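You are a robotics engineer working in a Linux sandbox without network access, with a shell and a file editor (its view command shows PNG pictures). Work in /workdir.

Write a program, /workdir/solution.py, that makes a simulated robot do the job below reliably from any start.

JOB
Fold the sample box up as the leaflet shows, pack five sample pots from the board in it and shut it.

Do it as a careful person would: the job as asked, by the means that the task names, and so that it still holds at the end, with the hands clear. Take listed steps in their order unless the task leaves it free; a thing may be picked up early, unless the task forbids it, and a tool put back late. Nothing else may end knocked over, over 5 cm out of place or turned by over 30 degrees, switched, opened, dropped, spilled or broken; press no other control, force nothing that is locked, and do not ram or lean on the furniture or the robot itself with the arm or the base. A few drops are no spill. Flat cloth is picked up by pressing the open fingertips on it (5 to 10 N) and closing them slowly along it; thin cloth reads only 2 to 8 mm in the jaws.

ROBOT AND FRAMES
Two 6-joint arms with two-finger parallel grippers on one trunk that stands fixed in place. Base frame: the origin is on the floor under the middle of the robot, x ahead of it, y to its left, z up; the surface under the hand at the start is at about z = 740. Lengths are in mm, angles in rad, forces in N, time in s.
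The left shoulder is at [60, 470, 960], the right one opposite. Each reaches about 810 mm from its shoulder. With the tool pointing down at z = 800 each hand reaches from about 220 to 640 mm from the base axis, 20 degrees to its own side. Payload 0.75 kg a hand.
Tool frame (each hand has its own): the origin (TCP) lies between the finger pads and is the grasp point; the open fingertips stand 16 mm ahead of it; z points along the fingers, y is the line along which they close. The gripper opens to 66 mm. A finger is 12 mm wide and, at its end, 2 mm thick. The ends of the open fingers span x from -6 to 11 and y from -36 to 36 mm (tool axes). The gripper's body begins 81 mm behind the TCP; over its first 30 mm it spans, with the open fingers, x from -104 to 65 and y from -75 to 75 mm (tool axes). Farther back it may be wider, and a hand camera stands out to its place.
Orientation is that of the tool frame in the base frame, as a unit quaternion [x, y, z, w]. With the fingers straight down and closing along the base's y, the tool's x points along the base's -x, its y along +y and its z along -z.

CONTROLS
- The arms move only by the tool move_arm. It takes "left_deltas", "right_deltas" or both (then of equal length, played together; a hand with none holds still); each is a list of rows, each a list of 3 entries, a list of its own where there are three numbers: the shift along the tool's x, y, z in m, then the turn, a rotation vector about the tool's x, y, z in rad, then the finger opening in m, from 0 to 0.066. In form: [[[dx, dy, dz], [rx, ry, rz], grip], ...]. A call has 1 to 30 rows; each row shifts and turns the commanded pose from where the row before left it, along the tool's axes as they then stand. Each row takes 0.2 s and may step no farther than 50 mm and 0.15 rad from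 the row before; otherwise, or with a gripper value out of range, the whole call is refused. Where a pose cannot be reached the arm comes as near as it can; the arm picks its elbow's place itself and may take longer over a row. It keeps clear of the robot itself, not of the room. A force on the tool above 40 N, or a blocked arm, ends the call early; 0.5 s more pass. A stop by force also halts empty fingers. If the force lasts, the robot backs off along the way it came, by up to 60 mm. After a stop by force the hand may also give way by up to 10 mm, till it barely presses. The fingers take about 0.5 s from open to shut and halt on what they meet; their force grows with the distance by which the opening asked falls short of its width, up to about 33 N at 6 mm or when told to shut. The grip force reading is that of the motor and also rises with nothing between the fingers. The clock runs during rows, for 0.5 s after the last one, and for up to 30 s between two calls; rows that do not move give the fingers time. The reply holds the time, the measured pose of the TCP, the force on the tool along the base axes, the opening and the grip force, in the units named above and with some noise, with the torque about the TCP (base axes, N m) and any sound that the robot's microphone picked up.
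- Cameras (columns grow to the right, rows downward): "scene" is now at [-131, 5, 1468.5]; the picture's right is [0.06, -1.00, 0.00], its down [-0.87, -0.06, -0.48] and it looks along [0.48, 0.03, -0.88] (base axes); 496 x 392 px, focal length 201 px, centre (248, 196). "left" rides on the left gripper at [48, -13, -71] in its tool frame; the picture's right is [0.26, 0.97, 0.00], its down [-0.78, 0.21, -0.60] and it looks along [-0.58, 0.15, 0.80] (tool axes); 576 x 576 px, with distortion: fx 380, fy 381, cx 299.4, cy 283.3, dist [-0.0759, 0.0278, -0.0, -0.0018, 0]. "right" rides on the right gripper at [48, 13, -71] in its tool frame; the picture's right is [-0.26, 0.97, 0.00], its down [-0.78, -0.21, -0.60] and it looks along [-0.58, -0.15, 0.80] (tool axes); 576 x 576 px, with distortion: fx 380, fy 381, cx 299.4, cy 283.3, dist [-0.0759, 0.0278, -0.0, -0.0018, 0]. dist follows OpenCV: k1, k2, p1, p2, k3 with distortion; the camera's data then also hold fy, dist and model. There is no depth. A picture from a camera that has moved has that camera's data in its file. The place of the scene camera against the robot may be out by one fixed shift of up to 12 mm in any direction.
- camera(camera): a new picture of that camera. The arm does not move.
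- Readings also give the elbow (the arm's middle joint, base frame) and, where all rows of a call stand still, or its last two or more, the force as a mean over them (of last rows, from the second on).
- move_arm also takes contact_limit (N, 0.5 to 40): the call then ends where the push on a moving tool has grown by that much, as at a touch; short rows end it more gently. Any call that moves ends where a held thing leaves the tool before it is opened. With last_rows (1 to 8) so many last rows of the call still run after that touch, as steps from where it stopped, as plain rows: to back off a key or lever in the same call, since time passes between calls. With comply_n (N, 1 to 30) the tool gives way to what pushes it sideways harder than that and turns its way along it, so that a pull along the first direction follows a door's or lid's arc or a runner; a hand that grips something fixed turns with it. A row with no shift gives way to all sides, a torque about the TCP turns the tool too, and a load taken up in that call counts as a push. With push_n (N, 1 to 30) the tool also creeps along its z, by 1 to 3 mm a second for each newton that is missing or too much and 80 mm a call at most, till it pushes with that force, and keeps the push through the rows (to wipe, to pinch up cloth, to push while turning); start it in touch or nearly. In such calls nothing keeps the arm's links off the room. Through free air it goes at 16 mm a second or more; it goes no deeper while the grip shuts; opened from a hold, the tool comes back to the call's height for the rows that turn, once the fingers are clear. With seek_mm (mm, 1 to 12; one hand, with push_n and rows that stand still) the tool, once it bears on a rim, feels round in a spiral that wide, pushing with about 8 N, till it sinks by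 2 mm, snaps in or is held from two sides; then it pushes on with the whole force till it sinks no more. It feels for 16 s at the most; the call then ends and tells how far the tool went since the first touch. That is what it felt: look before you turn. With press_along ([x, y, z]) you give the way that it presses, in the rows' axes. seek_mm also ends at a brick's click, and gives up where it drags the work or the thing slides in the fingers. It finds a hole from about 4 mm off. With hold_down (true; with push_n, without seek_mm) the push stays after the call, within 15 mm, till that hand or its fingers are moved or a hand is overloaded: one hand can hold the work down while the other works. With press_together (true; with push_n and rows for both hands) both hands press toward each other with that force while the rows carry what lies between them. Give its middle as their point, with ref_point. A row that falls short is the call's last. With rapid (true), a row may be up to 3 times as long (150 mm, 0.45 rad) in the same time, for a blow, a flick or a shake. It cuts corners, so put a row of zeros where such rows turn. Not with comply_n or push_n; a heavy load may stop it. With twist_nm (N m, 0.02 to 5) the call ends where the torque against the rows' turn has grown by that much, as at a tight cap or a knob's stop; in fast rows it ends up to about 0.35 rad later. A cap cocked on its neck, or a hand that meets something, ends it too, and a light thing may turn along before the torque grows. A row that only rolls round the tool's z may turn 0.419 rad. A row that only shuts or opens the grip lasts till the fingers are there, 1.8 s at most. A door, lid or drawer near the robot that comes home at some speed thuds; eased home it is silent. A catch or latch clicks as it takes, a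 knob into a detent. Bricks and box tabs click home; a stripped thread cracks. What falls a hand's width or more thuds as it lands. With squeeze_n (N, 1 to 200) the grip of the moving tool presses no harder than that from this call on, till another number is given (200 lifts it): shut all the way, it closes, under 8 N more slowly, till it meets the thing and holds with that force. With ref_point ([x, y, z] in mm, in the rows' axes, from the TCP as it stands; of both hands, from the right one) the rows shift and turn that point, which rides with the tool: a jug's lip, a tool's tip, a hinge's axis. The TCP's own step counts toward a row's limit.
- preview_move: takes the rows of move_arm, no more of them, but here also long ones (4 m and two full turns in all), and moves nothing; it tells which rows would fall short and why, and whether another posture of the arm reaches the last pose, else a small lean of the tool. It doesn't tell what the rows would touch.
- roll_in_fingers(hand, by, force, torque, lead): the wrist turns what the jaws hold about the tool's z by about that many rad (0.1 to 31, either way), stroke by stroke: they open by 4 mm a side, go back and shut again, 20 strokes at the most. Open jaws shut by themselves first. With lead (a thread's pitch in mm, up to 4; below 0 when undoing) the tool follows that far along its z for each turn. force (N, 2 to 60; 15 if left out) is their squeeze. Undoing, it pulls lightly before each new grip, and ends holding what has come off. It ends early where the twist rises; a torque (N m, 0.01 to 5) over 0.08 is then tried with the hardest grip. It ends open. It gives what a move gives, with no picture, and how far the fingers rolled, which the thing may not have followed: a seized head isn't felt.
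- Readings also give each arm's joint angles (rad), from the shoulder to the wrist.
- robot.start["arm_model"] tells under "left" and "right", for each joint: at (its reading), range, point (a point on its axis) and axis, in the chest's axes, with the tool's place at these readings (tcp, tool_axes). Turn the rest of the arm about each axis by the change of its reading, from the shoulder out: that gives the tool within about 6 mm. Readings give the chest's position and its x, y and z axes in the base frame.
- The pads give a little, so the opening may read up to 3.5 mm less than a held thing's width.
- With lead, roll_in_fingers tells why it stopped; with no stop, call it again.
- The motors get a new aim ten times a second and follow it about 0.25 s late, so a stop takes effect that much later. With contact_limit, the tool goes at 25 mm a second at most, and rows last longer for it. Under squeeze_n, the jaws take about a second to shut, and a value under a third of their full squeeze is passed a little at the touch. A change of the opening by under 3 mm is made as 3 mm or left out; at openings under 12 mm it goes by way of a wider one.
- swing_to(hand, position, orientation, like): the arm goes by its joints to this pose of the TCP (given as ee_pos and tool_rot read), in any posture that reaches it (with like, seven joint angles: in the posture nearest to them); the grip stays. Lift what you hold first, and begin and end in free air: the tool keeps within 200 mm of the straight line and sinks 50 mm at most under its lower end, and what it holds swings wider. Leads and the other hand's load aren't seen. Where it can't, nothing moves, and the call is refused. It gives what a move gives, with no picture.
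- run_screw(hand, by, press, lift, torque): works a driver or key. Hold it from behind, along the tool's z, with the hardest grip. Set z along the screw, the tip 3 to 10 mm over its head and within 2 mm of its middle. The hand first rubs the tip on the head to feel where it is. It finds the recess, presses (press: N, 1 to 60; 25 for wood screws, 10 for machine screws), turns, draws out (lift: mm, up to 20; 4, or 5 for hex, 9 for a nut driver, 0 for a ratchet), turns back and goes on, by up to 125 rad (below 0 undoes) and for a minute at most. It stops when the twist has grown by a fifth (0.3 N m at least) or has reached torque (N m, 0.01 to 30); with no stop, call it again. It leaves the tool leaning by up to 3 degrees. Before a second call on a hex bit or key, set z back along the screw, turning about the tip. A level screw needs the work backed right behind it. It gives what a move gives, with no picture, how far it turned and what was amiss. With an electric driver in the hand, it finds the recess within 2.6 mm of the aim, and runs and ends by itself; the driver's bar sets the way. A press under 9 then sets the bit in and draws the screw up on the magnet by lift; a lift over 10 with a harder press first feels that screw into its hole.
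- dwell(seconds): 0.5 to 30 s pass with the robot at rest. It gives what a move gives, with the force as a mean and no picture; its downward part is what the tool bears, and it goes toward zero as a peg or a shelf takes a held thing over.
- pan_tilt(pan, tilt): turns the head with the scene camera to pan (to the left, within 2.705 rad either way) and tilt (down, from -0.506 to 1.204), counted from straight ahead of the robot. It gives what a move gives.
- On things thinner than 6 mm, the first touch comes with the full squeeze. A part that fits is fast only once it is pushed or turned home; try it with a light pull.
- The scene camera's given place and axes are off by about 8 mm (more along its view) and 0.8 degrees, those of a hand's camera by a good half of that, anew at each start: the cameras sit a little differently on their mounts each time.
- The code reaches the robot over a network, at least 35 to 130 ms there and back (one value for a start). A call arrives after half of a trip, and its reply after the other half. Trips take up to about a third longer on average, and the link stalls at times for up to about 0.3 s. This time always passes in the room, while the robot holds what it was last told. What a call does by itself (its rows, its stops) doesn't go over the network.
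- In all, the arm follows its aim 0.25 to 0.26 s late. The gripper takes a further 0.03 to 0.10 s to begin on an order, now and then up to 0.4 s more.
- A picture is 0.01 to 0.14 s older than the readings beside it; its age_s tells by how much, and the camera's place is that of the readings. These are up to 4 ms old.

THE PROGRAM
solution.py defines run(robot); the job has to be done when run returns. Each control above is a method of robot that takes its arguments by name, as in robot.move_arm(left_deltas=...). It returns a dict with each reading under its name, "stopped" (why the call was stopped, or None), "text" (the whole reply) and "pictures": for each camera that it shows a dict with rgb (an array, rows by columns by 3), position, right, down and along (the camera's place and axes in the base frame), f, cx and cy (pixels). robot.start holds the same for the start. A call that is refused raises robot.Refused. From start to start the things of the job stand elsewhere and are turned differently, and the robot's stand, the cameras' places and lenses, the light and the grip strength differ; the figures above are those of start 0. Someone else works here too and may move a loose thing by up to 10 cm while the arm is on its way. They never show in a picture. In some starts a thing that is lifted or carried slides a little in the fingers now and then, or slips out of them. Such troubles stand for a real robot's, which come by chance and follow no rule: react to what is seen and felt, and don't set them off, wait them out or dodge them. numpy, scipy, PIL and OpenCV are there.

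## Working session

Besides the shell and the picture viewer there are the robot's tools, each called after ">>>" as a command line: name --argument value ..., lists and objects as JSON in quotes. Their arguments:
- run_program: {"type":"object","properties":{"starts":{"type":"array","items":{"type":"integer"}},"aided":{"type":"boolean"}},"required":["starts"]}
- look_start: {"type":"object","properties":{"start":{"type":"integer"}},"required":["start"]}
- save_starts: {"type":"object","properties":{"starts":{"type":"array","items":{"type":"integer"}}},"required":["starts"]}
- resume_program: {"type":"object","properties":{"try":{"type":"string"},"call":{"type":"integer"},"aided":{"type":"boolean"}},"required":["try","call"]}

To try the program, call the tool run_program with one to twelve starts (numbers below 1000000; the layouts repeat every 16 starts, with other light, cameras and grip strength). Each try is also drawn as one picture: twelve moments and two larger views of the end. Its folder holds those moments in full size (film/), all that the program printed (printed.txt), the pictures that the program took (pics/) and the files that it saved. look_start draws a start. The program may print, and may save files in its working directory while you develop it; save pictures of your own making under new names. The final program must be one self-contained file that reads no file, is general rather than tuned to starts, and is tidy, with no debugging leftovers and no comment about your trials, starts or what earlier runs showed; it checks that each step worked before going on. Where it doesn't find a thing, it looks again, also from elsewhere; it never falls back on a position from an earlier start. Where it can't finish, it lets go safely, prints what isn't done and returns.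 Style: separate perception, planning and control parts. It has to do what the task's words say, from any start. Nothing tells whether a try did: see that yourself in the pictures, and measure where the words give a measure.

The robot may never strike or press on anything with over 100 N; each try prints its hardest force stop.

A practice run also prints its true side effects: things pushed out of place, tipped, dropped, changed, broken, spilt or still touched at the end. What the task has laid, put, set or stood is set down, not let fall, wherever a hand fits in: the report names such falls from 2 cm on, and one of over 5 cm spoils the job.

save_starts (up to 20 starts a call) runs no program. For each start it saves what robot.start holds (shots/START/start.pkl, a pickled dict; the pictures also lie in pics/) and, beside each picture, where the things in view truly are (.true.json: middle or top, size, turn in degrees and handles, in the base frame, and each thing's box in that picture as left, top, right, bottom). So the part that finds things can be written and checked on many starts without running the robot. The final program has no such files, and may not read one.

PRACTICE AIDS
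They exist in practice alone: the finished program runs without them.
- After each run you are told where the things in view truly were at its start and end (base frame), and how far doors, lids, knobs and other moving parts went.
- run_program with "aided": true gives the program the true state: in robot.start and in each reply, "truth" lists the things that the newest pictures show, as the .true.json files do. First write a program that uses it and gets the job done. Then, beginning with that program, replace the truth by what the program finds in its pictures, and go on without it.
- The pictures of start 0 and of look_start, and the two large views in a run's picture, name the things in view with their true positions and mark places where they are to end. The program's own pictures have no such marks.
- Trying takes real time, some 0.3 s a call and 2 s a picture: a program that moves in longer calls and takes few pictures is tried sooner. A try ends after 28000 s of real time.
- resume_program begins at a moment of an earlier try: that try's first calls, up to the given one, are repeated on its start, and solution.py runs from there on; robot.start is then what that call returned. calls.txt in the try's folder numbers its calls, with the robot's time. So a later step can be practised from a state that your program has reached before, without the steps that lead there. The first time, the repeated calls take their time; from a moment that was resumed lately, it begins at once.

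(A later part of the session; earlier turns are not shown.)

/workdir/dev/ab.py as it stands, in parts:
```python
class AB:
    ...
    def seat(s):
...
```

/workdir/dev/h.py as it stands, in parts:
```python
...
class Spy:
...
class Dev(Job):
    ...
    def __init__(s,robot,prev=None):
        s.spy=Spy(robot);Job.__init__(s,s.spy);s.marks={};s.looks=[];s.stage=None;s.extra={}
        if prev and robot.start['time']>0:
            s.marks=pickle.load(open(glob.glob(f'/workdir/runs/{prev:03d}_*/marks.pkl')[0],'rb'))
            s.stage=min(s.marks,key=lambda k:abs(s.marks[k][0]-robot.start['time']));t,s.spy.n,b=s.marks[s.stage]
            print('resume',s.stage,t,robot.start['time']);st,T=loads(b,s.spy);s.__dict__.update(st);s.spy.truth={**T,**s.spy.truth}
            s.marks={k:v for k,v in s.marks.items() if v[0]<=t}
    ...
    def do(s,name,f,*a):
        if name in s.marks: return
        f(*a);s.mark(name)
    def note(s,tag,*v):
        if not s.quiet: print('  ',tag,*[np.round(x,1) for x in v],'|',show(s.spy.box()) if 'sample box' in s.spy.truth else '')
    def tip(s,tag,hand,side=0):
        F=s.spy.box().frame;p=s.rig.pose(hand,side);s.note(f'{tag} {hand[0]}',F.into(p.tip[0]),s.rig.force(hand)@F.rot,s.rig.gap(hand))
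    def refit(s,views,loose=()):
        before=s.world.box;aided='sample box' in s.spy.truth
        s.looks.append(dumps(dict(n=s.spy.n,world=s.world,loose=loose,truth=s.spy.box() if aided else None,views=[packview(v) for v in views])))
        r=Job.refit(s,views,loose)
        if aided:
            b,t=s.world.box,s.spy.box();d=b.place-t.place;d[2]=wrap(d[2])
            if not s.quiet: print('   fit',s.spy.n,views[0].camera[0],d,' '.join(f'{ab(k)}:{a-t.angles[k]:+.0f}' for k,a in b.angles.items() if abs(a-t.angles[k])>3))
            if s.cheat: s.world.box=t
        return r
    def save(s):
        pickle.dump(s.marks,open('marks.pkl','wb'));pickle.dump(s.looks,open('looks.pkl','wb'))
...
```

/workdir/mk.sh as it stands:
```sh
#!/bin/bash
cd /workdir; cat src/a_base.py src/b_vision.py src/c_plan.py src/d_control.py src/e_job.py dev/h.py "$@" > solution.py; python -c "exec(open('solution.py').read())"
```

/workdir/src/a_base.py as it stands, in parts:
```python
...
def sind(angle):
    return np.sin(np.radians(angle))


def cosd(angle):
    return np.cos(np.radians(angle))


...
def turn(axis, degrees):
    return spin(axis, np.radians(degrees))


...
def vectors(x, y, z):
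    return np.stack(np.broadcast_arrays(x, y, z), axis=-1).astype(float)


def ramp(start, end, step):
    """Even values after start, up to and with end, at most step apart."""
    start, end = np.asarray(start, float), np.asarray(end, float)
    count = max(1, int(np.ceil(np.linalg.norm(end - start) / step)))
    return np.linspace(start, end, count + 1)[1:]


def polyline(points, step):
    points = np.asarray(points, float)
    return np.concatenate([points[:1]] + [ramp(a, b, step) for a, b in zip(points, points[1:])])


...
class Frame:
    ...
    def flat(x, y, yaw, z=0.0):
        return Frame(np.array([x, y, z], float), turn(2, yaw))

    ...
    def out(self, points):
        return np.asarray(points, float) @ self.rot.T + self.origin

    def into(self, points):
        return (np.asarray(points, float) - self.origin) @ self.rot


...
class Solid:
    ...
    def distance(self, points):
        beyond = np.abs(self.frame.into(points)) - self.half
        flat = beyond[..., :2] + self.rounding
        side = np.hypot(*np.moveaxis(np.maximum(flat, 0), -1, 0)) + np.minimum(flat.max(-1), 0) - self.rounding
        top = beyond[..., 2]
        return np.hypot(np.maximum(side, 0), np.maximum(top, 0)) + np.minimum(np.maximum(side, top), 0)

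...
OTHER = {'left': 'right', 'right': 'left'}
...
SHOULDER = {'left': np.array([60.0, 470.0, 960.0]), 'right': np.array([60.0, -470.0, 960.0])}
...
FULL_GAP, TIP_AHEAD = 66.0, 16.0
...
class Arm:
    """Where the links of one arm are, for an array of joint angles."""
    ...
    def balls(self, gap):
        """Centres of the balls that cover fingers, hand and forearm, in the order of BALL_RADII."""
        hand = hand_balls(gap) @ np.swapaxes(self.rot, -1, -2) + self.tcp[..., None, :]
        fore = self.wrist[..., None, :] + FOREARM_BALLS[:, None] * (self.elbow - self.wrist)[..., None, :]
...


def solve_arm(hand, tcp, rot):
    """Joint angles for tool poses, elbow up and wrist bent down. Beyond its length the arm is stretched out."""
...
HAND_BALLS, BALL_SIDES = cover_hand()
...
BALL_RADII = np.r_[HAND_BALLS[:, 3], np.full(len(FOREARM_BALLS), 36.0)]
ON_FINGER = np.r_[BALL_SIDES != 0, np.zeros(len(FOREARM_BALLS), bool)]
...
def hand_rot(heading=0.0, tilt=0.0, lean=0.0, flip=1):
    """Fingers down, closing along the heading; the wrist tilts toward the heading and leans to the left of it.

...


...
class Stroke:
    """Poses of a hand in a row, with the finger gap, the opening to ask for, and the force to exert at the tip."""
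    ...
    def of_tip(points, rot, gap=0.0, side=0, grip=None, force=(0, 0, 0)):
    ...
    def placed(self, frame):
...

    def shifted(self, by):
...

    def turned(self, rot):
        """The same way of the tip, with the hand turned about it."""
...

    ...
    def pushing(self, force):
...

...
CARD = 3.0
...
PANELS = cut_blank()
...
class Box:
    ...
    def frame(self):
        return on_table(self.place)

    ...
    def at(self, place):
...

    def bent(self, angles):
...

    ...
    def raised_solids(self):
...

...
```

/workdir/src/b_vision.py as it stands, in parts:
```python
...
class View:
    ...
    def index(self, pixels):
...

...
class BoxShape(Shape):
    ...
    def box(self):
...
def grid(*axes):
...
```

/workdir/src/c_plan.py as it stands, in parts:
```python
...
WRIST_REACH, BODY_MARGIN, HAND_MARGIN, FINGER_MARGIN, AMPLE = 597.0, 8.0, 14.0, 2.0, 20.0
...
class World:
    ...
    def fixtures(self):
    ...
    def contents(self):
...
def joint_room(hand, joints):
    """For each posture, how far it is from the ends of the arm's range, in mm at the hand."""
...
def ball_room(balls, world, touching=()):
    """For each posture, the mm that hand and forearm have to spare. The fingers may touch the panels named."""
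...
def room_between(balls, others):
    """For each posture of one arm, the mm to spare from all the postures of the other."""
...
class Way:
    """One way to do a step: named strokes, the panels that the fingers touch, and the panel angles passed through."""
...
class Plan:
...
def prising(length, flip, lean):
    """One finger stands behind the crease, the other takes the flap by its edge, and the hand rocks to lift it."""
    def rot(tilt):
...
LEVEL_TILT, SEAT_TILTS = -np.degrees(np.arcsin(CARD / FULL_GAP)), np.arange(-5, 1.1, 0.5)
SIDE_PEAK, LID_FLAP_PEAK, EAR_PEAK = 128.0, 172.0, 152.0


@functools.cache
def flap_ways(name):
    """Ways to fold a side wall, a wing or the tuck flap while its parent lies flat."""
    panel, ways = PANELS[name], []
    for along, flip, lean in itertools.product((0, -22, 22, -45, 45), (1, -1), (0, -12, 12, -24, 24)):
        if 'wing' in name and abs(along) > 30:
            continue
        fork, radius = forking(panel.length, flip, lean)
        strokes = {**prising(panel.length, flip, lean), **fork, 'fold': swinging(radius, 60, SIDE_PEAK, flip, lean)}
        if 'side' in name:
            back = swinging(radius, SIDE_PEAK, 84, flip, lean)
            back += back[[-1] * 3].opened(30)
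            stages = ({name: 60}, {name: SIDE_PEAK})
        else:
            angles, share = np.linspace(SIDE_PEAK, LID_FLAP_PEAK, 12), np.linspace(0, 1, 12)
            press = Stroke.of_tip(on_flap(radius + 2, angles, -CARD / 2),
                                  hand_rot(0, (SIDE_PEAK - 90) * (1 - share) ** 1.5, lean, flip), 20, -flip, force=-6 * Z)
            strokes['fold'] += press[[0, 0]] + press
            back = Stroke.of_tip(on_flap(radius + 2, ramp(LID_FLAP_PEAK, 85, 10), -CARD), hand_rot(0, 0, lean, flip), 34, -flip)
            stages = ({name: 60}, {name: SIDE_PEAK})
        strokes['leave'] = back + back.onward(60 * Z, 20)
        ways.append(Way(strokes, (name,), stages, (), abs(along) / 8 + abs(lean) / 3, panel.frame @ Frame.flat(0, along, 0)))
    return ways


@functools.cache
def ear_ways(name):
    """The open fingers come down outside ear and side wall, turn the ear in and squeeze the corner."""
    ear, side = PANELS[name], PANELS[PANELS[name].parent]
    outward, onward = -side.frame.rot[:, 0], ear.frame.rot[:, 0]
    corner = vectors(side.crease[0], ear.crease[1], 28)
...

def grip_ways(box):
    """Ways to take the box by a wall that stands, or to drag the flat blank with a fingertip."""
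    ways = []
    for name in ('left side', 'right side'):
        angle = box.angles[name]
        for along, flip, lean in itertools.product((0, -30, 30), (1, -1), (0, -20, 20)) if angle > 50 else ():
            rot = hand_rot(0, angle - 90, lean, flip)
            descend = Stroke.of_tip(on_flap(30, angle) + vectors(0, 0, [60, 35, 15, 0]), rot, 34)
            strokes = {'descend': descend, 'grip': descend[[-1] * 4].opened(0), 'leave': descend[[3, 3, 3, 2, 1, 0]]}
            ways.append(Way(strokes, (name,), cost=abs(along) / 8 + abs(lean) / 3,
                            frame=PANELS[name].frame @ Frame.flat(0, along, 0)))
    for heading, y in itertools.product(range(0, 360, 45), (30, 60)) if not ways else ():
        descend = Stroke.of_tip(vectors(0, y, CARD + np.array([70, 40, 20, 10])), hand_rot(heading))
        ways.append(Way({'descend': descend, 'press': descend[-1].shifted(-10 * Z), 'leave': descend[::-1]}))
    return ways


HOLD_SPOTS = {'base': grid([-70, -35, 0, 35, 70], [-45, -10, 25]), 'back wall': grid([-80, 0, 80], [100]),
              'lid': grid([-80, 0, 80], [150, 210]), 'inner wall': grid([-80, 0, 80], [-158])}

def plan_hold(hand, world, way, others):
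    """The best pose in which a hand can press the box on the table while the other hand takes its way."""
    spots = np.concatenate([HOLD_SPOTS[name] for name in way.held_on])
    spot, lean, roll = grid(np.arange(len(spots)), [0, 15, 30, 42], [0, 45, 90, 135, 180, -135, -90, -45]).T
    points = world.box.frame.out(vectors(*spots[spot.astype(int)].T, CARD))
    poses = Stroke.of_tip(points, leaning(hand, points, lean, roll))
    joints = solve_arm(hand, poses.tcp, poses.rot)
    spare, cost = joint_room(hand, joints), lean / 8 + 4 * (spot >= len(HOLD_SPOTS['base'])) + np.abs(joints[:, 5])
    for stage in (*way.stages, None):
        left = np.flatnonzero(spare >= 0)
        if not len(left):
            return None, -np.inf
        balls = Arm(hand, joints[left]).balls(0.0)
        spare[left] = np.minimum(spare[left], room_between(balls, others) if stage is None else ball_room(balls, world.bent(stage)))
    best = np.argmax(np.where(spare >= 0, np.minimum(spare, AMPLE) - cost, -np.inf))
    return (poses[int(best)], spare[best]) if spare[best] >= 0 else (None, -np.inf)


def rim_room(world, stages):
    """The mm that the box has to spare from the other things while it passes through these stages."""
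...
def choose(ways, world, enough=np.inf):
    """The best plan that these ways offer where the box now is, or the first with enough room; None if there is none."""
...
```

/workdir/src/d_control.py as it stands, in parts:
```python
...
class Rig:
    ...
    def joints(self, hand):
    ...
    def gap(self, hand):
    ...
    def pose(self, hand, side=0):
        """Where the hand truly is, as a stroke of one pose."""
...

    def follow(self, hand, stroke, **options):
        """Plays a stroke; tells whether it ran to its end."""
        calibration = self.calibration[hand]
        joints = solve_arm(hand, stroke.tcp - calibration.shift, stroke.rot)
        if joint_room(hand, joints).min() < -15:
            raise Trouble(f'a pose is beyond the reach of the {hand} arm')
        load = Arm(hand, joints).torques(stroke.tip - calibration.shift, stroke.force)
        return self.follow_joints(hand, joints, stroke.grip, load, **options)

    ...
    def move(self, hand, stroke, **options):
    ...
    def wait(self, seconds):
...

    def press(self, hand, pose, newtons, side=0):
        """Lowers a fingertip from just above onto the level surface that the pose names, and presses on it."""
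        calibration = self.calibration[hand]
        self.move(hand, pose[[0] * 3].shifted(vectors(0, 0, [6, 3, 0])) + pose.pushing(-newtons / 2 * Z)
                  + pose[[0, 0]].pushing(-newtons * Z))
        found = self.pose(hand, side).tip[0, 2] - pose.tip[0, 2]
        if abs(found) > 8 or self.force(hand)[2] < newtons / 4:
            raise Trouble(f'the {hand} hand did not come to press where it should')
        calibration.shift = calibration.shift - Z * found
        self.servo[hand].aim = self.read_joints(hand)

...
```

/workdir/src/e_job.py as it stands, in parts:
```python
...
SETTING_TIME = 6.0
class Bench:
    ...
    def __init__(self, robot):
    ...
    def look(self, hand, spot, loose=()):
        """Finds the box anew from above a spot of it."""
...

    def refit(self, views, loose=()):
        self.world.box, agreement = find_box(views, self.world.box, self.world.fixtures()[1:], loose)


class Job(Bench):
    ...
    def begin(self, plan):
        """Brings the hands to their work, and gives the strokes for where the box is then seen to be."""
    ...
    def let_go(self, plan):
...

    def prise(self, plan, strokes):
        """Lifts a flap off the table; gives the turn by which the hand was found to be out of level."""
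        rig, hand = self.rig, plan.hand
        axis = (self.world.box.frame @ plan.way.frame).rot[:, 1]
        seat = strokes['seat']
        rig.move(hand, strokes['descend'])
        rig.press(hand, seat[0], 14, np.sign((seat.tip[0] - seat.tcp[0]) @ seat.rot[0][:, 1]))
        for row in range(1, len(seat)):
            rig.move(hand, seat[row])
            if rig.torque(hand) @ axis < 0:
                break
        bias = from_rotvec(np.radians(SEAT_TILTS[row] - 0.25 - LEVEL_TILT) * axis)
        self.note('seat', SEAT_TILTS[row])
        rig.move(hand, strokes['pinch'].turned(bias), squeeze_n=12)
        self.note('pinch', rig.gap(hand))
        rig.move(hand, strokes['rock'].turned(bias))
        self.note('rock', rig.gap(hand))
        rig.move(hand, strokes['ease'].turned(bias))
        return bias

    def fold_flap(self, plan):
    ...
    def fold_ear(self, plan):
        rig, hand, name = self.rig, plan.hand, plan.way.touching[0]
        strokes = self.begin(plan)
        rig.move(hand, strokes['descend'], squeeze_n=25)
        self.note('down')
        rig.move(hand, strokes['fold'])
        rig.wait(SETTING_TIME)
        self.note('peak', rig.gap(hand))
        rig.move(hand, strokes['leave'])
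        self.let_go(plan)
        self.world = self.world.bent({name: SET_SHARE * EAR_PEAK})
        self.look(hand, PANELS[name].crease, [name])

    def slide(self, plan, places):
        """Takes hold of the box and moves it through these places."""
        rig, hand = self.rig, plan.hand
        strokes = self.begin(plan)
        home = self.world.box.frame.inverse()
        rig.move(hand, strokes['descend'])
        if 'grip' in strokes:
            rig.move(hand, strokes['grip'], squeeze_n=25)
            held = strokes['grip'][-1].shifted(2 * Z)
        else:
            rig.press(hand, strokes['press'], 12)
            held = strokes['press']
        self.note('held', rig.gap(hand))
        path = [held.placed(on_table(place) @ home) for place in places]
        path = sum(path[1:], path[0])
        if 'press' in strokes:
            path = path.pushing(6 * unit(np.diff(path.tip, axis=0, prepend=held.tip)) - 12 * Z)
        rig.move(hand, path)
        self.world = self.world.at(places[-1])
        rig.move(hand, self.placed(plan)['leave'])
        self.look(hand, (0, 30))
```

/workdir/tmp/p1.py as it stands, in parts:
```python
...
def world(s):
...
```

>>> run_program --starts '[1]' --aided true

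```text
start 1: the program crashed; ended at 174 s after 66 calls; force stops 0; side effects: none; picture: runs/027_start1/film.png
truly, at the start (base frame, mm): sample box middle [315.0, 136.0, 741.0], turned -98.0 degrees; sample pot middle [314.0, -292.0, 761.0], turned -177.0 degrees; sample box inside top [316.0, 135.0, 743.0], turned -98.0 degrees; sample pot middle [412.0, -152.0, 761.0], turned 115.0 degrees; sample pot middle [322.0, -141.0, 761.0], turned 132.0 degrees; sample pot middle [363.0, -222.0, 761.0], turned 149.0 degrees; sample pot middle [273.0, -211.0, 761.0], turned 166.0 degrees; sample box right side middle [297.0, 11.0, 741.0], turned to 0.0 degrees (shut 90.0, open 0.0); sample box right back ear middle [395.0, -3.0, 741.0], turned to 0.0 degrees (shut 90.0, open 0.0); sample box back wall middle [413.0, 122.0, 741.0], turned to -0.0 degrees (shut 90.0, open 0.0); sample box right lid wing middle [492.0, -6.0, 741.0], turned to 0.0 degrees (shut 90.0, open 0.0); sample box lid middle [505.0, 109.0, 741.0], turned to 0.0 degrees (shut 90.0, open 0.0); sample box front wall middle [217.0, 149.0, 741.0], turned to -0.0 degrees (shut 90.0, open 0.0); board middle [330.0, -199.0, 744.0], turned 145.0 degrees; sample box left side middle [332.0, 260.0, 741.0], turned to 0.0 degrees (shut 90.0, open 0.0); sample box left back ear middle [429.0, 247.0, 741.0], turned to 0.0 degrees (shut 90.0, open 0.0)
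truly, at the end (base frame, mm): sample box middle [423.0, 138.0, 742.0], turned -99.0 degrees; sample pot middle [314.0, -292.0, 761.0], turned -177.0 degrees; sample box inside top [425.0, 137.0, 743.0], turned -99.0 degrees; sample pot middle [412.0, -152.0, 761.0], turned 115.0 degrees; sample pot middle [322.0, -141.0, 761.0], turned 132.0 degrees; sample pot middle [363.0, -222.0, 761.0], turned 149.0 degrees; sample pot middle [273.0, -211.0, 761.0], turned 166.0 degrees; sample box left side middle [441.0, 245.0, 765.0], turned to 73.9 degrees (shut 90.0, open 0.0); sample box left front ear middle [342.0, 261.0, 765.0], turned to 0.0 degrees (shut 90.0, open 0.0); sample box left back ear middle [538.0, 229.0, 765.0], turned to 0.0 degrees (shut 90.0, open 0.0); sample box front wall middle [326.0, 153.0, 742.0], turned to 0.1 degrees (shut 90.0, open 0.0); sample box wall top middle [298.0, 158.0, 742.0], turned to -0.0 degrees (shut 90.0, open 0.0); sample box back wall middle [521.0, 122.0, 742.0], turned to -0.0 degrees (shut 90.0, open 0.0); sample box inner wall middle [271.0, 162.0, 742.0], turned to -0.0 degrees (shut 90.0, open 0.0); sample box left lid wing middle [635.0, 220.0, 742.0], turned to 0.0 degrees (shut 90.0, open 0.0); sample box right side middle [403.0, 13.0, 742.0], turned to 0.3 degrees (shut 90.0, open 0.0)
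truly, parts that move: sample box right side turns from 90 (shut) to 0 (open) degrees: 0 at the start, 0 to 0.3 on the way, 0.3 at the end; sample box right back ear turns from 90 (shut) to 0 (open) degrees: 0 at the start, 0 to 0 on the way, 0 at the end; sample box back wall turns from 90 (shut) to 0 (open) degrees: -0 at the start, -0 to -0 on the way, -0 at the end; sample box right lid wing turns from 90 (shut) to 0 (open) degrees: 0 at the start, 0 to 0 on the way, 0 at the end; sample box lid turns from 90 (shut) to 0 (open) degrees: 0 at the start, 0 to 0 on the way, -0 at the end; sample box front wall turns from 90 (shut) to 0 (open) degrees: -0 at the start, -0 to 0.1 on the way, 0.1 at the end; sample box left side turns from 90 (shut) to 0 (open) degrees: 0 at the start, 0 to 127.1 on the way, 73.9 at the end; sample box left back ear turns from 90 (shut) to 0 (open) degrees: 0 at the start, 0 to 0 on the way, 0 at the end
== survey call 34 t 101 [315. 136. -98.] 
[311.4 134.7 -98.1] [ 326.9 -199.8  145. ] [676.8 533.9 -97.2] 5
  plan ('left', 20, 0.0)
   fit 38 l [-5.  -1.  -0.5] 
   held 0.0 | [315. 135. -98.] 
   fit 45 l [-3.8 -1.6 -0.1] 
== drag call 45 t 133 [419. 138. -99.] 
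  plan ('left', 20, 0.0)
   fit 48 l [-4.  -2.9  0.4] 
   seat -2.5 | [419. 138. -99.] 
   pinch 49.0 | [419. 138. -99.] 
   rock 46.0 | [419. 138. -99.] LS:47
   shut 2.9 | [420. 134. -99.] LS:53
   peak | [424. 136. -99.] LS:127
   fit 66 l [-4.1 -2.5 -0.2] 
== left side call 66 t 174 [423. 138. -99.] LS:74
  plan None
Traceback (most recent call last):
  File "solution.py", line 1567, in run
    for n in ('left side','right side'): j.do(n,lambda:j.fold_flap(pick(flap_ways(n))))
                                         ~~~~^^^^^^^^^^^^^^^^^^^^^^^^^^^^^^^^^^^^^^^^^^
  File "solution.py", line 1538, in do
    f(*a);s.mark(name)
    ~^^^^
  File "solution.py", line 1567, in <lambda>
    for n in ('left side','right side'): j.do(n,lambda:j.fold_flap(pick(flap_ways(n))))
                                                       ~~~~~~~~~~~^^^^^^^^^^^^^^^^^^^^
  File "solution.py", line 1440, in fold_flap
    rig, hand, name = self.rig, plan.hand, plan.way.touching[0]
                                ^^^^^^^^^
AttributeError: 'NoneType' object has no attribute 'hand'
```

```bash
cd /workdir && sed -i 's/if s.cheat: s.world.box=t/if s.cheat: s.world.box=b.bent(t.angles)/' dev/h.py && cat > tmp/p2.py <<'E'
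exec(open('tmp/p1.py').read().split("if __name__")[0])
w=world(1);w.leaflet=None;w.board=np.array([330,-400,0.]);w.pots=[]
def table(ways,w,yaw,xs=range(300,520,30),ys=range(300,-20,-30)):
    for x in list(xs)[::-1]:
        print(x,' '.join(f'{p.hand[0]}{p.merit+p.way.cost:3.0f}' if (p:=choose(ways,w.at((x,y,yaw)),10)) else '  . ' for y in ys))
    print('   ',' '.join(f'{y:4d}' for y in ys))
if __name__=='__main__':
  t=time.time()
  print('right side');table(flap_ways('right side'),w,-90);print(time.time()-t)
  w2=w.bent({'left side':74,'right side':74})
  for n in ('left front ear','right front ear','left back ear','right back ear'):
    print(n);table(ear_ways(n),w2,-90);print(time.time()-t)
E
python tmp/p2.py
```

```text
right side
510 l 16   .    .    .    .    .    .    .    .    .    . 
480 l 20 l 12   .    .    .    .    .    .    .    .    . 
450 l 20 l 10   .    .    .    .    .    .    .    .    . 
420 l 20 l 20 l 10   .    .    .    .    .    .    .    . 
390 l 20 l 20 l 19 l  6   .    .    .    .    .    .    . 
360 l 20 l 20 l 20 l 10   .    .    .    .    .    .    . 
330 l  9 l  9 l  9 l  9 l  4   .    .    .    .    .  r  6
300   .    .    .    .    .    .    .    .    .    .    . 
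     300  270  240  210  180  150  120   90   60   30    0
1.7295267581939697
left front ear
510   .    .  l  1 l 18 l 20 l 20 l 20 l 20 l 20 l 19 l 20
480   .  l  1 l  4 l 20 l 20 l 20 l 20 l 20 l 20 l 20 l 18
450   .  l  5 l 14 l 20 l 20 l 20 l 20 l 20 l 20 l 18 l 18
420   .    .    .  l  3 l  4 l  9 l  8 l 11 l 15 l 19 l 20
390   .    .    .    .  l  3 l  5 l  7 l 14 l 19 l 20 l 20
360   .    .    .    .  l  2 l  5 l 13 l 17 l 20 l 20 l 20
330   .    .    .  l  0 l  2 l  5 l  9 l  9 l  9 l  9 l  9
300   .    .    .    .    .    .    .    .    .    .    . 
     300  270  240  210  180  150  120   90   60   30    0
8.3095121383667
right front ear
510   .    .    .    .    .    .    .    .    .  r 20 r 20
480   .    .    .    .    .    .    .    .  r 19 r 18 r 18
450   .    .    .    .    .    .    .  r 14 r 20 r 20 r 18
420   .    .    .    .    .    .  r  4 r 20 r 20 r 20 r 20
390   .    .    .    .    .    .  r 20 r 20 r 20 r 20 r 20
360   .    .    .    .    .  r  8 r 20 r 20 r 20 r 20 r 20
330   .    .    .    .    .  r  9 r  9 r  9 l  9 r  9 r  9
300   .    .    .    .    .    .    .    .    .    .    . 
     300  270  240  210  180  150  120   90   60   30    0
18.190468311309814
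left back ear
510   .    .  l  1 l 18 l 20 l 20 l 18 l  3   .    .    . 
480   .  l  1 l  4 l 20 l 20 l 20 l 20 l 20 l 15   .    . 
450   .  l  5 l 14 l 20 l 20 l 20 l 20 l 20 l 20 l 20 l  3
420   .    .    .  l  3 l  4 l  8 l 17 l 20 l 20 l 20 l 20
390   .    .    .    .  l  3 l 13 l 17 l 20 l 20 l 20 l 20
360   .    .    .    .  l  2 l 13 l 20 l 20 l 20 l 20 l 20
330   .    .    .  l  0 l  9 l  9 l  9 l  9 l  9 l  9 l  9
300   .    .    .    .    .    .    .    .    .    .    . 
     300  270  240  210  180  150  120   90   60   30    0
24.808472871780396
right back ear
510   .    .    .    .    .    .    .    .    .    .    . 
480   .    .    .    .    .    .    .    .    .    .    . 
450   .  l  5 l  2   .    .    .    .    .    .    .  r  3
420   .    .    .  l  3   .    .    .    .    .  r  6 r 20
390   .    .    .    .    .    .    .    .  r  5 r 20 r 20
360   .    .    .    .    .  l  3   .  r  2 r 20 r 20 r 20
330   .    .    .    .    .    .    .  r  9 r  9 r  9 r  9
300   .    .    .    .    .    .    .    .    .    .    . 
     300  270  240  210  180  150  120   90   60   30    0
29.887014865875244
```

```bash
cd /workdir && python - <<'E'
p='src/c_plan.py';s=open(p).read()
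i=s.index('@functools.cache\ndef ear_ways');j=s.index('def grip_ways')
s=s[:i]+'''@functools.cache
def ear_ways(name):
    """One finger stands on the base inside the corner; the other comes round it from outside and takes the ear along."""
    ear, side = PANELS[name], PANELS[PANELS[name].parent]
    outward, onward = -side.frame.rot[:, 0], -ear.frame.rot[:, 0]
    corner, radius, push = vectors(side.crease[0], ear.crease[1], CARD), 27.0, -16 * Z

    def beside_ear(angle, clear):
        angle, clear = np.reshape(angle, (-1, 1)), np.reshape(clear, (-1, 1))
        return (corner + radius * (cosd(angle) * onward - sind(angle) * outward)
                + clear * (sind(angle) * onward + cosd(angle) * outward))

    def sweeping(angles, clear, flip, force=(0, 0, 0)):
        x, y, _ = (anchor - beside_ear(angles, clear)).T
        return Stroke.of_tip(anchor, hand_rot(np.degrees(np.arctan2(y, x)), 7, 0, flip), np.minimum(np.hypot(x, y), FULL_GAP),
                             flip, force=force)

    anchor, ways = beside_ear(EAR_PEAK, -CARD / 2)[0], []
    for flip in (1, -1):
        start, angles = sweeping(0, 29, flip), ramp(0, EAR_PEAK, 8)
        fold = sweeping(0, [24, 19, 14], flip, push) + sweeping(angles, np.interp(angles, [0, 100], [12, 0]), flip, push)
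        fold += replace(fold[[-1] * 3], grip=np.zeros(3))
        back = sweeping(np.linspace(EAR_PEAK, 60, 6), np.linspace(8, 16, 6), flip, push / 2)
        strokes = {'descend': start[[0] * 3].shifted(vectors(0, 0, [75, 45, 15])), 'press': start, 'fold': fold,
                   'leave': back + back.onward(70 * Z, 18).pushing(0)}
        ways.append(Way(strokes, (name, ear.parent), tuple({name: angle} for angle in (0, 60, EAR_PEAK))))
    return ways


'''+s[j:]
s=s.replace("128.0, 172.0, 152.0","128.0, 172.0, 122.0")
open(p,'w').write(s)
p='src/e_job.py';s=open(p).read()
s=s.replace('''        rig.move(hand, strokes['descend'], squeeze_n=25)
        self.note('down')
        rig.move(hand, strokes['fold'])
''','''        rig.move(hand, strokes['descend'])
        rig.press(hand, strokes['press'], 16)
        self.note('down')
        rig.move(hand, strokes['fold'], squeeze_n=12)
''')
s=s.replace("rig.press(hand, seat[0], 14, np.sign((seat.tip[0] - seat.tcp[0]) @ seat.rot[0][:, 1]))","rig.press(hand, seat[0], 14)")
open(p,'w').write(s)
p='src/d_control.py';s=open(p).read()
s=s.replace("def press(self, hand, pose, newtons, side=0):","def press(self, hand, pose, newtons):")
s=s.replace("found = self.pose(hand, side).tip[0, 2] - pose.tip[0, 2]","found = self.locate(hand, pose)[2] - pose.tip[0, 2]")
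s=s.replace('''    def follow(self''','''    def locate(self, hand, stroke):
        """Where the point of the hand truly is that the stroke's last pose has as its tip."""
        now = self.pose(hand)
        return now.tcp[0] + now.rot[0] @ stroke.rot[-1].T @ (stroke.tip[-1] - stroke.tcp[-1])

    def follow(self''',1)
open(p,'w').write(s)
E
cat > tmp/p3.py <<'E'
exec(open('tmp/p2.py').read().split("if __name__")[0])
w2=w.bent({'left side':74,'right side':74})
for n in ('left front ear','right front ear','left back ear','right back ear'):
    print(n);table(ear_ways(n),w2,-90,range(300,520,40))
E
python tmp/p3.py
cat > dev/x1.py <<'E'
def run(robot):
    j=Dev(robot,27);j.cheat=True
    def pick(ways):
        p=choose(ways,j.world);print('  plan',p and (p.hand,round(p.merit),p.way.cost));return p
    def slide(to):
        a=j.world.box.place;j.slide(pick(grip_ways(j.world.box)),ramp(a,to,5))
    try:
        j.do('survey',j.survey)
        j.do('drag',slide,(420,140,j.world.box.yaw))
        j.do('left side',lambda:j.fold_flap(pick(flap_ways('left side'))))
        j.do('s2',slide,(365,215,-97))
        j.do('right side',lambda:j.fold_flap(pick(flap_ways('right side'))))
        for n in ('left front ear','right front ear','left back ear','right back ear'): j.do(n,lambda:j.fold_ear(pick(ear_ways(n))))
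        j.do('station',slide,(425,150,-90))
    finally: j.save()
E
./mk.sh dev/x1.py; head -3 runs/027_start1/calls.txt; sed -n 64,70p runs/027_start1/calls.txt
```

```text
1 0.8 s swing_to
2 6.0 s move_arm
3 6.8 s swing_to
64 172.7 s move_arm
65 173.8 s dwell
66 173.9 s cameraTraceback (most recent call last):
  File "/workdir/tmp/p3.py", line 1, in <module>
    exec(open('tmp/p2.py').read().split("if __name__")[0])
    ~~~~^^^^^^^^^^^^^^^^^^^^^^^^^^^^^^^^^^^^^^^^^^^^^^^^^^
  File "<string>", line 1
    exec(open('tmp/p1.py').read().split("
                                        ^
SyntaxError: unterminated string literal (detected at line 1)
```

```bash
cd /workdir && sed -i '1s/.*/exec(open("tmp\/p2.py").read().rsplit("if __name__",1)[0])/' tmp/p3.py && python tmp/p3.py
```

```text
left front ear
500 l 20 l 20 l 20 l 20 l 20 l 20 l 20 l 20 l 20 l 20 l 20
460 l 20 l 20 l 20 l 20 l 20 l 20 l 20 l 20 l 20 l 20 l 20
420 l 20 l 20 l 20 l 20 l 20 l 20 l 20 l 20 l 20 l 20 l 20
380 l 20 l 20 l 20 l 20 l 20 l 20 l 20 l 20 l 20 l 20 l 20
340 l 12 l 12 l 12 l 12 l 12 l 12 l 12 l 12 l 12 l 12 l 12
300   .    .    .    .    .    .    .    .    .    .    . 
     300  270  240  210  180  150  120   90   60   30    0
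right front ear
500 l 20 l 20 l 20 l 20 l 20 l  8   .    .    .  r 15 r 20
460 l 20 l 20 l 20 l 20 l 20 l 20 l 13   .  r 11 r 20 r 20
420 l 20 l 20 l 20 l 20 l 20 l 20 l 20 l 12 r 20 r 20 r 20
380 l 20 l 20 l 20 l 20 l 20 l 20 l 20 l 20 r 20 r 20 r 20
340 l 13 l 13 l 13 l 13 l 13 l 13 l 13 l 13 l 13 r 12 r 12
300   .    .    .    .    .    .    .    .    .    .    . 
     300  270  240  210  180  150  120   90   60   30    0
left back ear
500 l 20 l 20 l 20 l 20 l 20 l 20 l 20 l  5   .    .    . 
460 l 20 l 20 l 20 l 20 l 20 l 20 l 20 l 20 l 20 l  4   . 
420 l 20 l 20 l 20 l 20 l 20 l 20 l 20 l 20 l 20 l 20 l 16
380 l 20 l 20 l 20 l 20 l 20 l 20 l 20 l 20 l 20 l 20 l 20
340 l 17 l 19 l 19 l 19 l 19 l 19 l 19 l 19 l 19 l 19 l 19
300   .    .    .    .    .    .    .    .    .    .    . 
     300  270  240  210  180  150  120   90   60   30    0
right back ear
500 l 20 l 17   .    .    .    .    .    .    .    .    . 
460 l 20 l 20 l 20 l 17   .    .    .    .    .    .    . 
420 l 20 l 20 l 20 l 20 l 20 l  7   .    .    .    .  r 16
380 l 20 l 20 l 20 l 20 l 20 l 20 l 14   .    .  r 20 r 20
340 l 19 l 19 l 19 l 19 l 19 l 19 l 19 l 15 r 19 r 19 r 19
300   .    .    .    .    .    .    .    .    .    .    . 
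     300  270  240  210  180  150  120   90   60   30    0
```

>>> resume_program --try "027_start1" --call 66 --aided true

```text
start 1: the program crashed; ended at 174 s after 0 calls; force stops 0; side effects: none; picture: runs/028_start1/film.png
truly, at the start (base frame, mm): sample box middle [315.0, 136.0, 741.0], turned -98.0 degrees; sample pot middle [314.0, -292.0, 761.0], turned -177.0 degrees; sample box inside top [316.0, 135.0, 743.0], turned -98.0 degrees; sample pot middle [412.0, -152.0, 761.0], turned 115.0 degrees; sample pot middle [322.0, -141.0, 761.0], turned 132.0 degrees; sample pot middle [363.0, -222.0, 761.0], turned 149.0 degrees; sample pot middle [273.0, -211.0, 761.0], turned 166.0 degrees; sample box right side middle [297.0, 11.0, 741.0], turned to 0.0 degrees (shut 90.0, open 0.0); sample box right back ear middle [395.0, -3.0, 741.0], turned to 0.0 degrees (shut 90.0, open 0.0); sample box back wall middle [413.0, 122.0, 741.0], turned to -0.0 degrees (shut 90.0, open 0.0); sample box right lid wing middle [492.0, -6.0, 741.0], turned to 0.0 degrees (shut 90.0, open 0.0); sample box lid middle [505.0, 109.0, 741.0], turned to 0.0 degrees (shut 90.0, open 0.0); sample box front wall middle [217.0, 149.0, 741.0], turned to -0.0 degrees (shut 90.0, open 0.0); board middle [330.0, -199.0, 744.0], turned 145.0 degrees; sample box left side middle [332.0, 260.0, 741.0], turned to 0.0 degrees (shut 90.0, open 0.0); sample box left back ear middle [429.0, 247.0, 741.0], turned to 0.0 degrees (shut 90.0, open 0.0)
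truly, at the end (base frame, mm): sample box middle [423.0, 138.0, 742.0], turned -99.0 degrees; sample pot middle [314.0, -292.0, 761.0], turned -177.0 degrees; sample box inside top [425.0, 137.0, 743.0], turned -99.0 degrees; sample pot middle [412.0, -152.0, 761.0], turned 115.0 degrees; sample pot middle [322.0, -141.0, 761.0], turned 132.0 degrees; sample pot middle [363.0, -222.0, 761.0], turned 149.0 degrees; sample pot middle [273.0, -211.0, 761.0], turned 166.0 degrees; sample box left side middle [441.0, 245.0, 765.0], turned to 73.9 degrees (shut 90.0, open 0.0); sample box left front ear middle [342.0, 261.0, 765.0], turned to 0.0 degrees (shut 90.0, open 0.0); sample box left back ear middle [538.0, 229.0, 765.0], turned to 0.0 degrees (shut 90.0, open 0.0); sample box front wall middle [326.0, 153.0, 742.0], turned to 0.1 degrees (shut 90.0, open 0.0); sample box wall top middle [298.0, 158.0, 742.0], turned to -0.0 degrees (shut 90.0, open 0.0); sample box back wall middle [521.0, 122.0, 742.0], turned to -0.0 degrees (shut 90.0, open 0.0); sample box inner wall middle [271.0, 162.0, 742.0], turned to -0.0 degrees (shut 90.0, open 0.0); sample box left lid wing middle [635.0, 220.0, 742.0], turned to 0.0 degrees (shut 90.0, open 0.0); sample box right side middle [403.0, 13.0, 742.0], turned to 0.3 degrees (shut 90.0, open 0.0)
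truly, parts that move: sample box right side turns from 90 (shut) to 0 (open) degrees: 0 at the start, 0 to 0.3 on the way, 0.3 at the end; sample box right back ear turns from 90 (shut) to 0 (open) degrees: 0 at the start, 0 to 0 on the way, 0 at the end; sample box back wall turns from 90 (shut) to 0 (open) degrees: -0 at the start, -0 to -0 on the way, -0 at the end; sample box right lid wing turns from 90 (shut) to 0 (open) degrees: 0 at the start, 0 to 0 on the way, 0 at the end; sample box lid turns from 90 (shut) to 0 (open) degrees: 0 at the start, 0 to 0 on the way, -0 at the end; sample box front wall turns from 90 (shut) to 0 (open) degrees: -0 at the start, -0 to 0.1 on the way, 0.1 at the end; sample box left side turns from 90 (shut) to 0 (open) degrees: 0 at the start, 0 to 127.1 on the way, 73.9 at the end; sample box left back ear turns from 90 (shut) to 0 (open) degrees: 0 at the start, 0 to 0 on the way, 0 at the end
Traceback (most recent call last):
  File "solution.py", line 1566, in run
    j=Dev(robot,27);j.cheat=True
  File "solution.py", line 1532, in __init__
    s.spy=Spy(robot);Job.__init__(s,s.spy);s.marks={};s.looks=[];s.stage=None;s.extra={}
                     ~~~~~~~~~~~~^^^^^^^^^
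  File "solution.py", line 1340, in __init__
    self.rig, self.world = Rig(robot), None
                           ~~~^^^^^^^
  File "solution.py", line 1213, in __init__
    self.calibration = first_calibrations(robot.start)
                       ~~~~~~~~~~~~~~~~~~^^^^^^^^^^^^^
  File "solution.py", line 464, in first_calibrations
    seats = {hand: Frame(*read_pose(start, hand)).inverse() @ read_camera(start['pictures'][hand]) for hand in HANDS}
                                                                          ~~~~~~~~~~~~~~~~~^^^^^^
KeyError: 'right'
```

```bash
cd /workdir && python - <<'E'
p='dev/h.py';s=open(p).read()
s=s.replace("s.spy=Spy(robot);Job.__init__(s,s.spy);s.marks={}","s.spy=Spy(robot);s.marks={}")
s=s.replace("        if prev and robot.start['time']>0:\n","        if not(prev and robot.start.get('time',1)>0): Job.__init__(s,s.spy)\n        else:\n")
open(p,'w').write(s)
p='src/c_plan.py';s=open(p).read()
s=s.replace('''def grip_ways''','''def chain(front, top):
    return {'front wall': front, 'wall top': top / 2, 'inner wall': top / 2}


def in_section(points, step=8.0):
    """A way through points given by their distance inward from a crease and their height."""
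    inward, height = polyline(points, step).T
    return vectors(inward, 0, height)


@functools.cache
def edge_ways():
    """Ways to lift the edge of the inner wall off the table."""
    panel, ways = PANELS['wall top'], []
    for flip, lean in itertools.product((1, -1), (0, -12, 12)):
        strokes = prising(panel.length + PANELS['inner wall'].length, flip, lean)
        strokes['leave'] = strokes['ease'].onward(70 * Z, 18).pushing(0)
        ways.append(Way(strokes, ('wall top', 'inner wall'), (chain(0, 0), chain(0, 50)), (), abs(lean) / 3, panel.frame))
    return ways


@functools.cache
def front_ways():
    """The outer finger raises the front wall; the inner one then rolls the inner wall over, and both squeeze it home."""
    ways = []
    for along, flip, lean in itertools.product((0, -15, 15), (1, -1), (0, -15, 15)):
        rot, tilted = hand_rot(0, 0, lean, flip), hand_rot(0, 6, lean, flip)
        rising = in_section([(-112, 12), (-97, 12), (-79, 37), (-52, 45), (-18, 50), (-1, 42)])
        rolling = in_section([(-62, 66), (-30, 70), (-2, 70), (12, 66), (22, 58), (27, 48), (28, 26)], 6)
        gaps = np.linspace(FULL_GAP, 6, 11)[1:]
        middles = in_section([(-5, 26), (3.3, 14)], 1.6)[1:]
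        strokes = {
            'descend': Stroke.of_tip(vectors(-112, 0, [85, 50, 25]), tilted, FULL_GAP, -flip),
            'raise': Stroke.of_tip(rising, tilted, FULL_GAP, -flip, force=np.outer(np.linspace(0, 7, len(rising)), X)),
            'return': Stroke.of_tip(in_section([(-1, 42), (-50, 50), (-50, 120)], 15), tilted, FULL_GAP, -flip)
            + Stroke.of_tip(vectors(-62, 0, [120, 120, 95, 75]), rot, 20, flip),
            'roll': Stroke.of_tip(rolling, rot, np.minimum(np.linspace(20, 130, len(rolling)), FULL_GAP), flip,
                                  force=vectors(np.interp(rolling[:, 0], [-40, 0, 28], [0, 6, 4]), 0,
                                                np.interp(rolling[:, 0], [-10, 22], [0, -8]))),
            'squeeze': Stroke.of_tip(middles, rot, gaps) + Stroke.of_tip(middles[[-1] * 3], rot, 9.7, grip=0),
            'leave': Stroke.of_tip(vectors(3.3, 0, [14, 14, 14, 35, 60, 90]), rot, 36)}
        ways.append(Way(strokes, tuple(chain(0, 0)), (chain(0, 30), chain(45, 45), chain(90, 30), chain(90, 90)), ('base',),
                        abs(along) / 8 + abs(lean) / 3, PANELS['front wall'].frame @ Frame.flat(0, along, 0)))
    return ways


def grip_ways''')
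open(p,'w').write(s)
p='src/e_job.py';s=open(p).read()
s=s.replace('''    def slide(self''','''    def lift_edge(self, plan):
        strokes = self.begin(plan)
        bias = self.prise(plan, strokes, SETTING_TIME / 2)
        self.rig.move(plan.hand, strokes['leave'].turned(bias))
        self.world = self.world.bent(chain(0, 29))
        self.look(plan.hand, PANELS['front wall'].crease, chain(0, 0))

    def roll_front(self, plan):
        rig, hand = self.rig, plan.hand
        strokes = self.begin(plan)
        rig.move(hand, strokes['descend'], squeeze_n=200)
        for name in ('raise', 'return', 'roll', 'squeeze', 'leave'):
            self.trace(name, hand, strokes[name], 4 if name in ('raise', 'roll', 'squeeze') else 1)
            if name in ('raise', 'squeeze'):
                rig.wait(SETTING_TIME)
        self.let_go(plan)
        self.world = self.world.bent(chain(90, 180))
        self.look(plan.hand, PANELS['front wall'].crease, chain(0, 0))

    def slide(self''')
s=s.replace("def prise(self, plan, strokes):","def prise(self, plan, strokes, seconds=0):")
s=s.replace('''        self.note('rock', rig.gap(hand))
''','''        if seconds:
            rig.wait(seconds)
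        self.note('rock', rig.gap(hand))
''')
open(p,'w').write(s)
p='dev/h.py';s=open(p).read()
s=s.replace('''    def refit(s''','''    def trace(s,tag,hand,stroke,parts=1,**kw):
        for rows in np.array_split(np.arange(len(stroke)),parts):
            part=stroke[rows];s.rig.move(hand,part,**kw);F=s.world.box.frame
            s.note(tag,F.into(part.tip[-1]),F.into(s.rig.locate(hand,part)),s.rig.force(hand)@F.rot,s.rig.gap(hand))
            snd=[l for l in s.spy.last['text'].split('\\n') if 'click' in l or 'sound' in l or 'hear' in l]
            if snd: print('   ',snd,{k:v for k,v in s.spy.last.items() if 'sound' in k or 'hear' in k})
    def refit(s''')
open(p,'w').write(s)
E
cat > tmp/p3.py <<'E'
exec(open("tmp/p2.py").read().rsplit("if __name__",1)[0])
w2=w.bent({'left side':74,'right side':74,**{n:70 for n in PANELS if 'ear' in n}})
print('edge');table(edge_ways(),w2,-90,range(380,520,20),range(260,60,-20))
print('front');table(front_ways(),w2,-90,range(380,520,20),range(260,60,-20))
E
python tmp/p3.py
```

```text
edge
500 l 16 l 16 l 16 l 16 l 16 l 16 l 17 l 17 l 13 l  3
480 l 16 l 16 l 16 l 16 l 16 l 16 l 16 l 17 l 17 l 16
460 l 16 l 16 l 16 l 16 l 16 l 16 l 16 l 16 l 16 l 17
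440 l 12 l 12 l 12 l 12 l 12 l 12 l 12 l 12 l 12 l 12
420   .    .    .    .    .    .    .    .    .    . 
400   .    .    .    .    .    .    .    .    .    . 
380   .    .    .    .    .    .    .    .    .    . 
     260  240  220  200  180  160  140  120  100   80
front
500   .    .    .    .    .    .    .    .    .    . 
480   .    .    .    .    .    .    .    .    .    . 
460   .    .    .    .    .    .    .    .    .    . 
440   .    .    .    .    .    .    .    .    .    . 
420   .    .    .    .    .    .    .    .    .    . 
400   .    .    .    .    .    .    .    .    .    . 
380   .    .    .    .    .    .    .    .    .    . 
     260  240  220  200  180  160  140  120  100   80
```

```bash
cd /workdir && cat > tmp/why.py <<'E'
exec(open("tmp/p2.py").read().rsplit("if __name__",1)[0])
def why(way,hand,w):
    path=way.outline.placed(w.box.frame);q=solve_arm(hand,path.tcp,path.rot);balls=Arm(hand,q).balls(way.outline.gap)
    print(' joint',joint_room(hand,q).min().round(),'rim',round(min(99,rim_room(w,way.stages))),'jump',np.abs(np.diff(q,axis=0)).max().round(1))
    names=['plinth','board']+(['sheet','plate'] if w.leaflet is not None else [])+['pot']*len(w.pots)
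    for st in way.stages:
        ww=w.bent(st);S=list(zip(names,ww.fixtures()))+[('packed',s) for s in ww.contents()]+list(ww.box.raised_solids().items());o=[]
        for n,s in S:
            c=s.distance(balls)-BALL_RADII;c=np.where(ON_FINGER,np.inf if n in way.touching else 3*(c-FINGER_MARGIN),c-BODY_MARGIN)
            if c.min()<8: i,k=np.unravel_index(c.argmin(),c.shape);o.append(f'{n} {c.min():.0f} row{i} ball{HAND_BALLS[k,:3].astype(int) if k<len(HAND_BALLS) else "fore"}')
        print('  ',{k[:7]:v for k,v in st.items()},'table',np.where(ON_FINGER,np.inf,balls[...,2]-743-BALL_RADII-BODY_MARGIN).min().round(),o)
    if way.held_on: print('  hold',plan_hold(OTHER[hand],w,way,balls)[1])
w2=w.bent({'left side':74,'right side':74,**{n:70 for n in PANELS if 'ear' in n}})
E
python - <<'E'
exec(open('/workdir/tmp/why.py').read())
for k in (0,3): why(front_ways()[k],'left',w2.at((450,140,-90)));why(edge_ways()[k],'left',w2.at((420,140,-90)))
E
```

```text
 joint 83.0 rim 90 jump 0.3
   {'front w': 0, 'wall to': 15.0, 'inner w': 15.0} table 78.0 []
   {'front w': 45, 'wall to': 22.5, 'inner w': 22.5} table 78.0 ['inner wall -2 row4 ball[ -9  43 -85]']
   {'front w': 90, 'wall to': 15.0, 'inner w': 15.0} table 78.0 ['inner wall -4 row19 ball[ 32  13 -84]']
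   {'front w': 90, 'wall to': 45.0, 'inner w': 45.0} table 78.0 []
  hold -inf
 joint 51.0 rim 70 jump 0.3
   {'front w': 0, 'wall to': 0.0, 'inner w': 0.0} table 25.0 ['plinth -8 row5 ball[ -9 -64 -85]']
   {'front w': 0, 'wall to': 25.0, 'inner w': 25.0} table 25.0 ['plinth -8 row5 ball[ -9 -64 -85]']
 joint 87.0 rim 90 jump 0.3
   {'front w': 0, 'wall to': 15.0, 'inner w': 15.0} table 78.0 []
   {'front w': 45, 'wall to': 22.5, 'inner w': 22.5} table 78.0 ['inner wall -2 row4 ball[ -9 -43 -85]']
   {'front w': 90, 'wall to': 15.0, 'inner w': 15.0} table 78.0 ['inner wall -4 row19 ball[ 52 -13 -84]']
   {'front w': 90, 'wall to': 45.0, 'inner w': 45.0} table 78.0 []
  hold -inf
 joint 49.0 rim 70 jump 0.3
   {'front w': 0, 'wall to': 0.0, 'inner w': 0.0} table 25.0 ['plinth -8 row5 ball[ -9  64 -85]']
   {'front w': 0, 'wall to': 25.0, 'inner w': 25.0} table 25.0 ['plinth -8 row5 ball[ -9  64 -85]']
```

```bash
cd /workdir && sed -i "s/(chain(0, 30), chain(45, 45), chain(90, 30), chain(90, 90)), ('base',)/(chain(0, 30), chain(90, 110)), ('base',)/" src/c_plan.py && cat > tmp/p4.py <<'E'
exec(open('/workdir/tmp/why.py').read())
def holds(w,way):
    hand='right';path=way.outline.placed(w.box.frame);others=Arm('left',solve_arm('left',path.tcp,path.rot)).balls(way.outline.gap)
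    X_,Y_,lean,roll,sw=grid([35,50,65,80],[-10,10,30,50,95],[10,20,30,40],np.arange(-180,180,30),[-20,0,20]).T
    pts=w.box.frame.out(vectors(X_,Y_,3));x,y,_=(SHOULDER[hand]-pts).T
    poses=Stroke.of_tip(pts,hand_rot(np.degrees(np.arctan2(y,x))+sw,lean)@turn(2,roll));q=solve_arm(hand,poses.tcp,poses.rot)
    a=joint_room(hand,q);k=np.flatnonzero(a>0)
    if not len(k): return print('unreachable')
    balls=Arm(hand,q[k]).balls(0.);b=ball_room(balls,w.bent(way.stages[-1]));k,balls,b=k[b>-5],balls[b>-5],b[b>-5]
    if not len(k): return print('walls')
    c=room_between(balls,others);m=np.minimum(np.minimum(a[k],b),c);i=m.argmax();j=k[i]
    print(w.box.place,'best',m[i].round(),'j/b/c',a[j].round(),b[i].round(),c[i].round(),'XY',X_[j],Y_[j],'lean',lean[j],'roll',roll[j],'sw',sw[j])
W=front_ways()
for k in (0,3,7,8,10,11):
    print(k,W[k].frame.origin,W[k].outline.rot[-1][:,2],W[k].outline.rot[-1][:,0])
    for y in (140,170,200): holds(w2.at((435,y,-90)),W[k])
E
python tmp/p4.py
```

```text
0 [  0. -74.   0.] [ 0.  0. -1.] [-1.  0.  0.]
[435. 140. -90.] best -18.0 j/b/c 5.0 -4.0 -18.0 XY 35 10 lean 40 roll -30 sw 20
walls
walls
3 [  0. -74.   0.] [ 0.  0. -1.] [ 1. -0.  0.]
[435. 140. -90.] best -20.0 j/b/c 4.0 -5.0 -20.0 XY 35 30 lean 40 roll -60 sw 0
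walls
walls
7 [ 15. -74.   0.] [-0.3  0.  -1. ] [-1.   0.   0.3]
[435. 140. -90.] best -55.0 j/b/c 2.0 -1.0 -55.0 XY 65 30 lean 30 roll 60 sw 0
walls
walls
8 [ 15. -74.   0.] [ 0.3 -0.  -1. ] [-1.   0.  -0.3]
[435. 140. -90.] best -11.0 j/b/c 5.0 -4.0 -11.0 XY 35 10 lean 40 roll -30 sw 20
walls
walls
10 [ 15. -74.   0.] [-0.3  0.  -1. ] [ 1.  -0.  -0.3]
[435. 140. -90.] best -32.0 j/b/c 5.0 -4.0 -32.0 XY 35 10 lean 40 roll -30 sw 20
walls
walls
11 [ 15. -74.   0.] [ 0.3 -0.  -1. ] [ 1.  -0.   0.3]
[435. 140. -90.] best -13.0 j/b/c 5.0 -4.0 -13.0 XY 35 10 lean 40 roll -30 sw 20
walls
walls
```

```bash
cd /workdir && python - <<'E'
p='src/c_plan.py';s=open(p).read()
i=s.index('HOLD_SPOTS = ');j=s.index('def plan_hold')
s=s[:i]+'''HOLD_SPOTS = {'back wall': grid([-80, 0, 80], [105]), 'lid': grid([-80, 0, 80], [150, 195, 240]),
              'left lid wing': grid([-116], [175, 220]), 'right lid wing': grid([116], [175, 220])}


'''+s[j:]
s=s.replace("lean / 8 + 4 * (spot >= len(HOLD_SPOTS['base'])) + np.abs(joints[:, 5])","lean / 8 + np.linalg.norm(spots, axis=1)[spot.astype(int)] / 40 + np.abs(joints[:, 5])")
s=s.replace("(chain(0, 30), chain(90, 110)), ('base',),\n                        abs","(chain(0, 30), chain(90, 110)), tuple(HOLD_SPOTS),\n                        abs")
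open(p,'w').write(s)
E
cat > tmp/p3.py <<'E'
exec(open("tmp/why.py").read())
w2=replace(world(1),box=w2.box)
for yaw in (-105,-125):
  print('edge');table(edge_ways(),w2,yaw,range(380,520,30),range(300,60,-30))
  print('front');table(front_ways(),w2,yaw,range(380,520,30),range(300,60,-30))
E
python tmp/p3.py
```

```text
edge
500   .    .    .  l 16 l 16 l 17 l 14   . 
470   .    .  l  8 l 16 l 16 l 16 l 16 l 17
440 l 12 l 12 l 12 l 16 l 16 l 16 l 16 l 16
410   .    .    .    .    .    .    .    . 
380   .    .    .    .    .    .    .    . 
     300  270  240  210  180  150  120   90
front
500   .    .    .    .    .    .    .  l  3
470   .    .    .    .    .    .  l  6 l  6
440   .    .    .    .    .  l  2 l 11 l 20
410   .    .    .    .  l  1 l 11 l 11 l 11
380   .    .    .    .    .    .    .    . 
     300  270  240  210  180  150  120   90
edge
500   .    .  l  9 l 16 l 16 l 14   .    . 
470   .  l  1 l 17 l 16 l 16 l 16 l 16 l  6
440   .  l 17 l 17 l 17 l 16 l 16 l 16 l 16
410 l 17 l 16 l 14 l 14 l 16 l 15 l 15 l 15
380   .    .    .    .    .    .    .    . 
     300  270  240  210  180  150  120   90
front
500   .    .    .  l  3 l  7 l 17 l 20 l 20
470   .    .  l  3 l  3 l 19 l 20 l 20 l 20
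440   .  l  1 l  2 l 19 l 20 l 20 l 20 l 20
410   .  l  3 l 17 l 20 l 20 l 20 l 20 l 20
380   .    .    .    .    .    .    .    . 
     300  270  240  210  180  150  120   90
```

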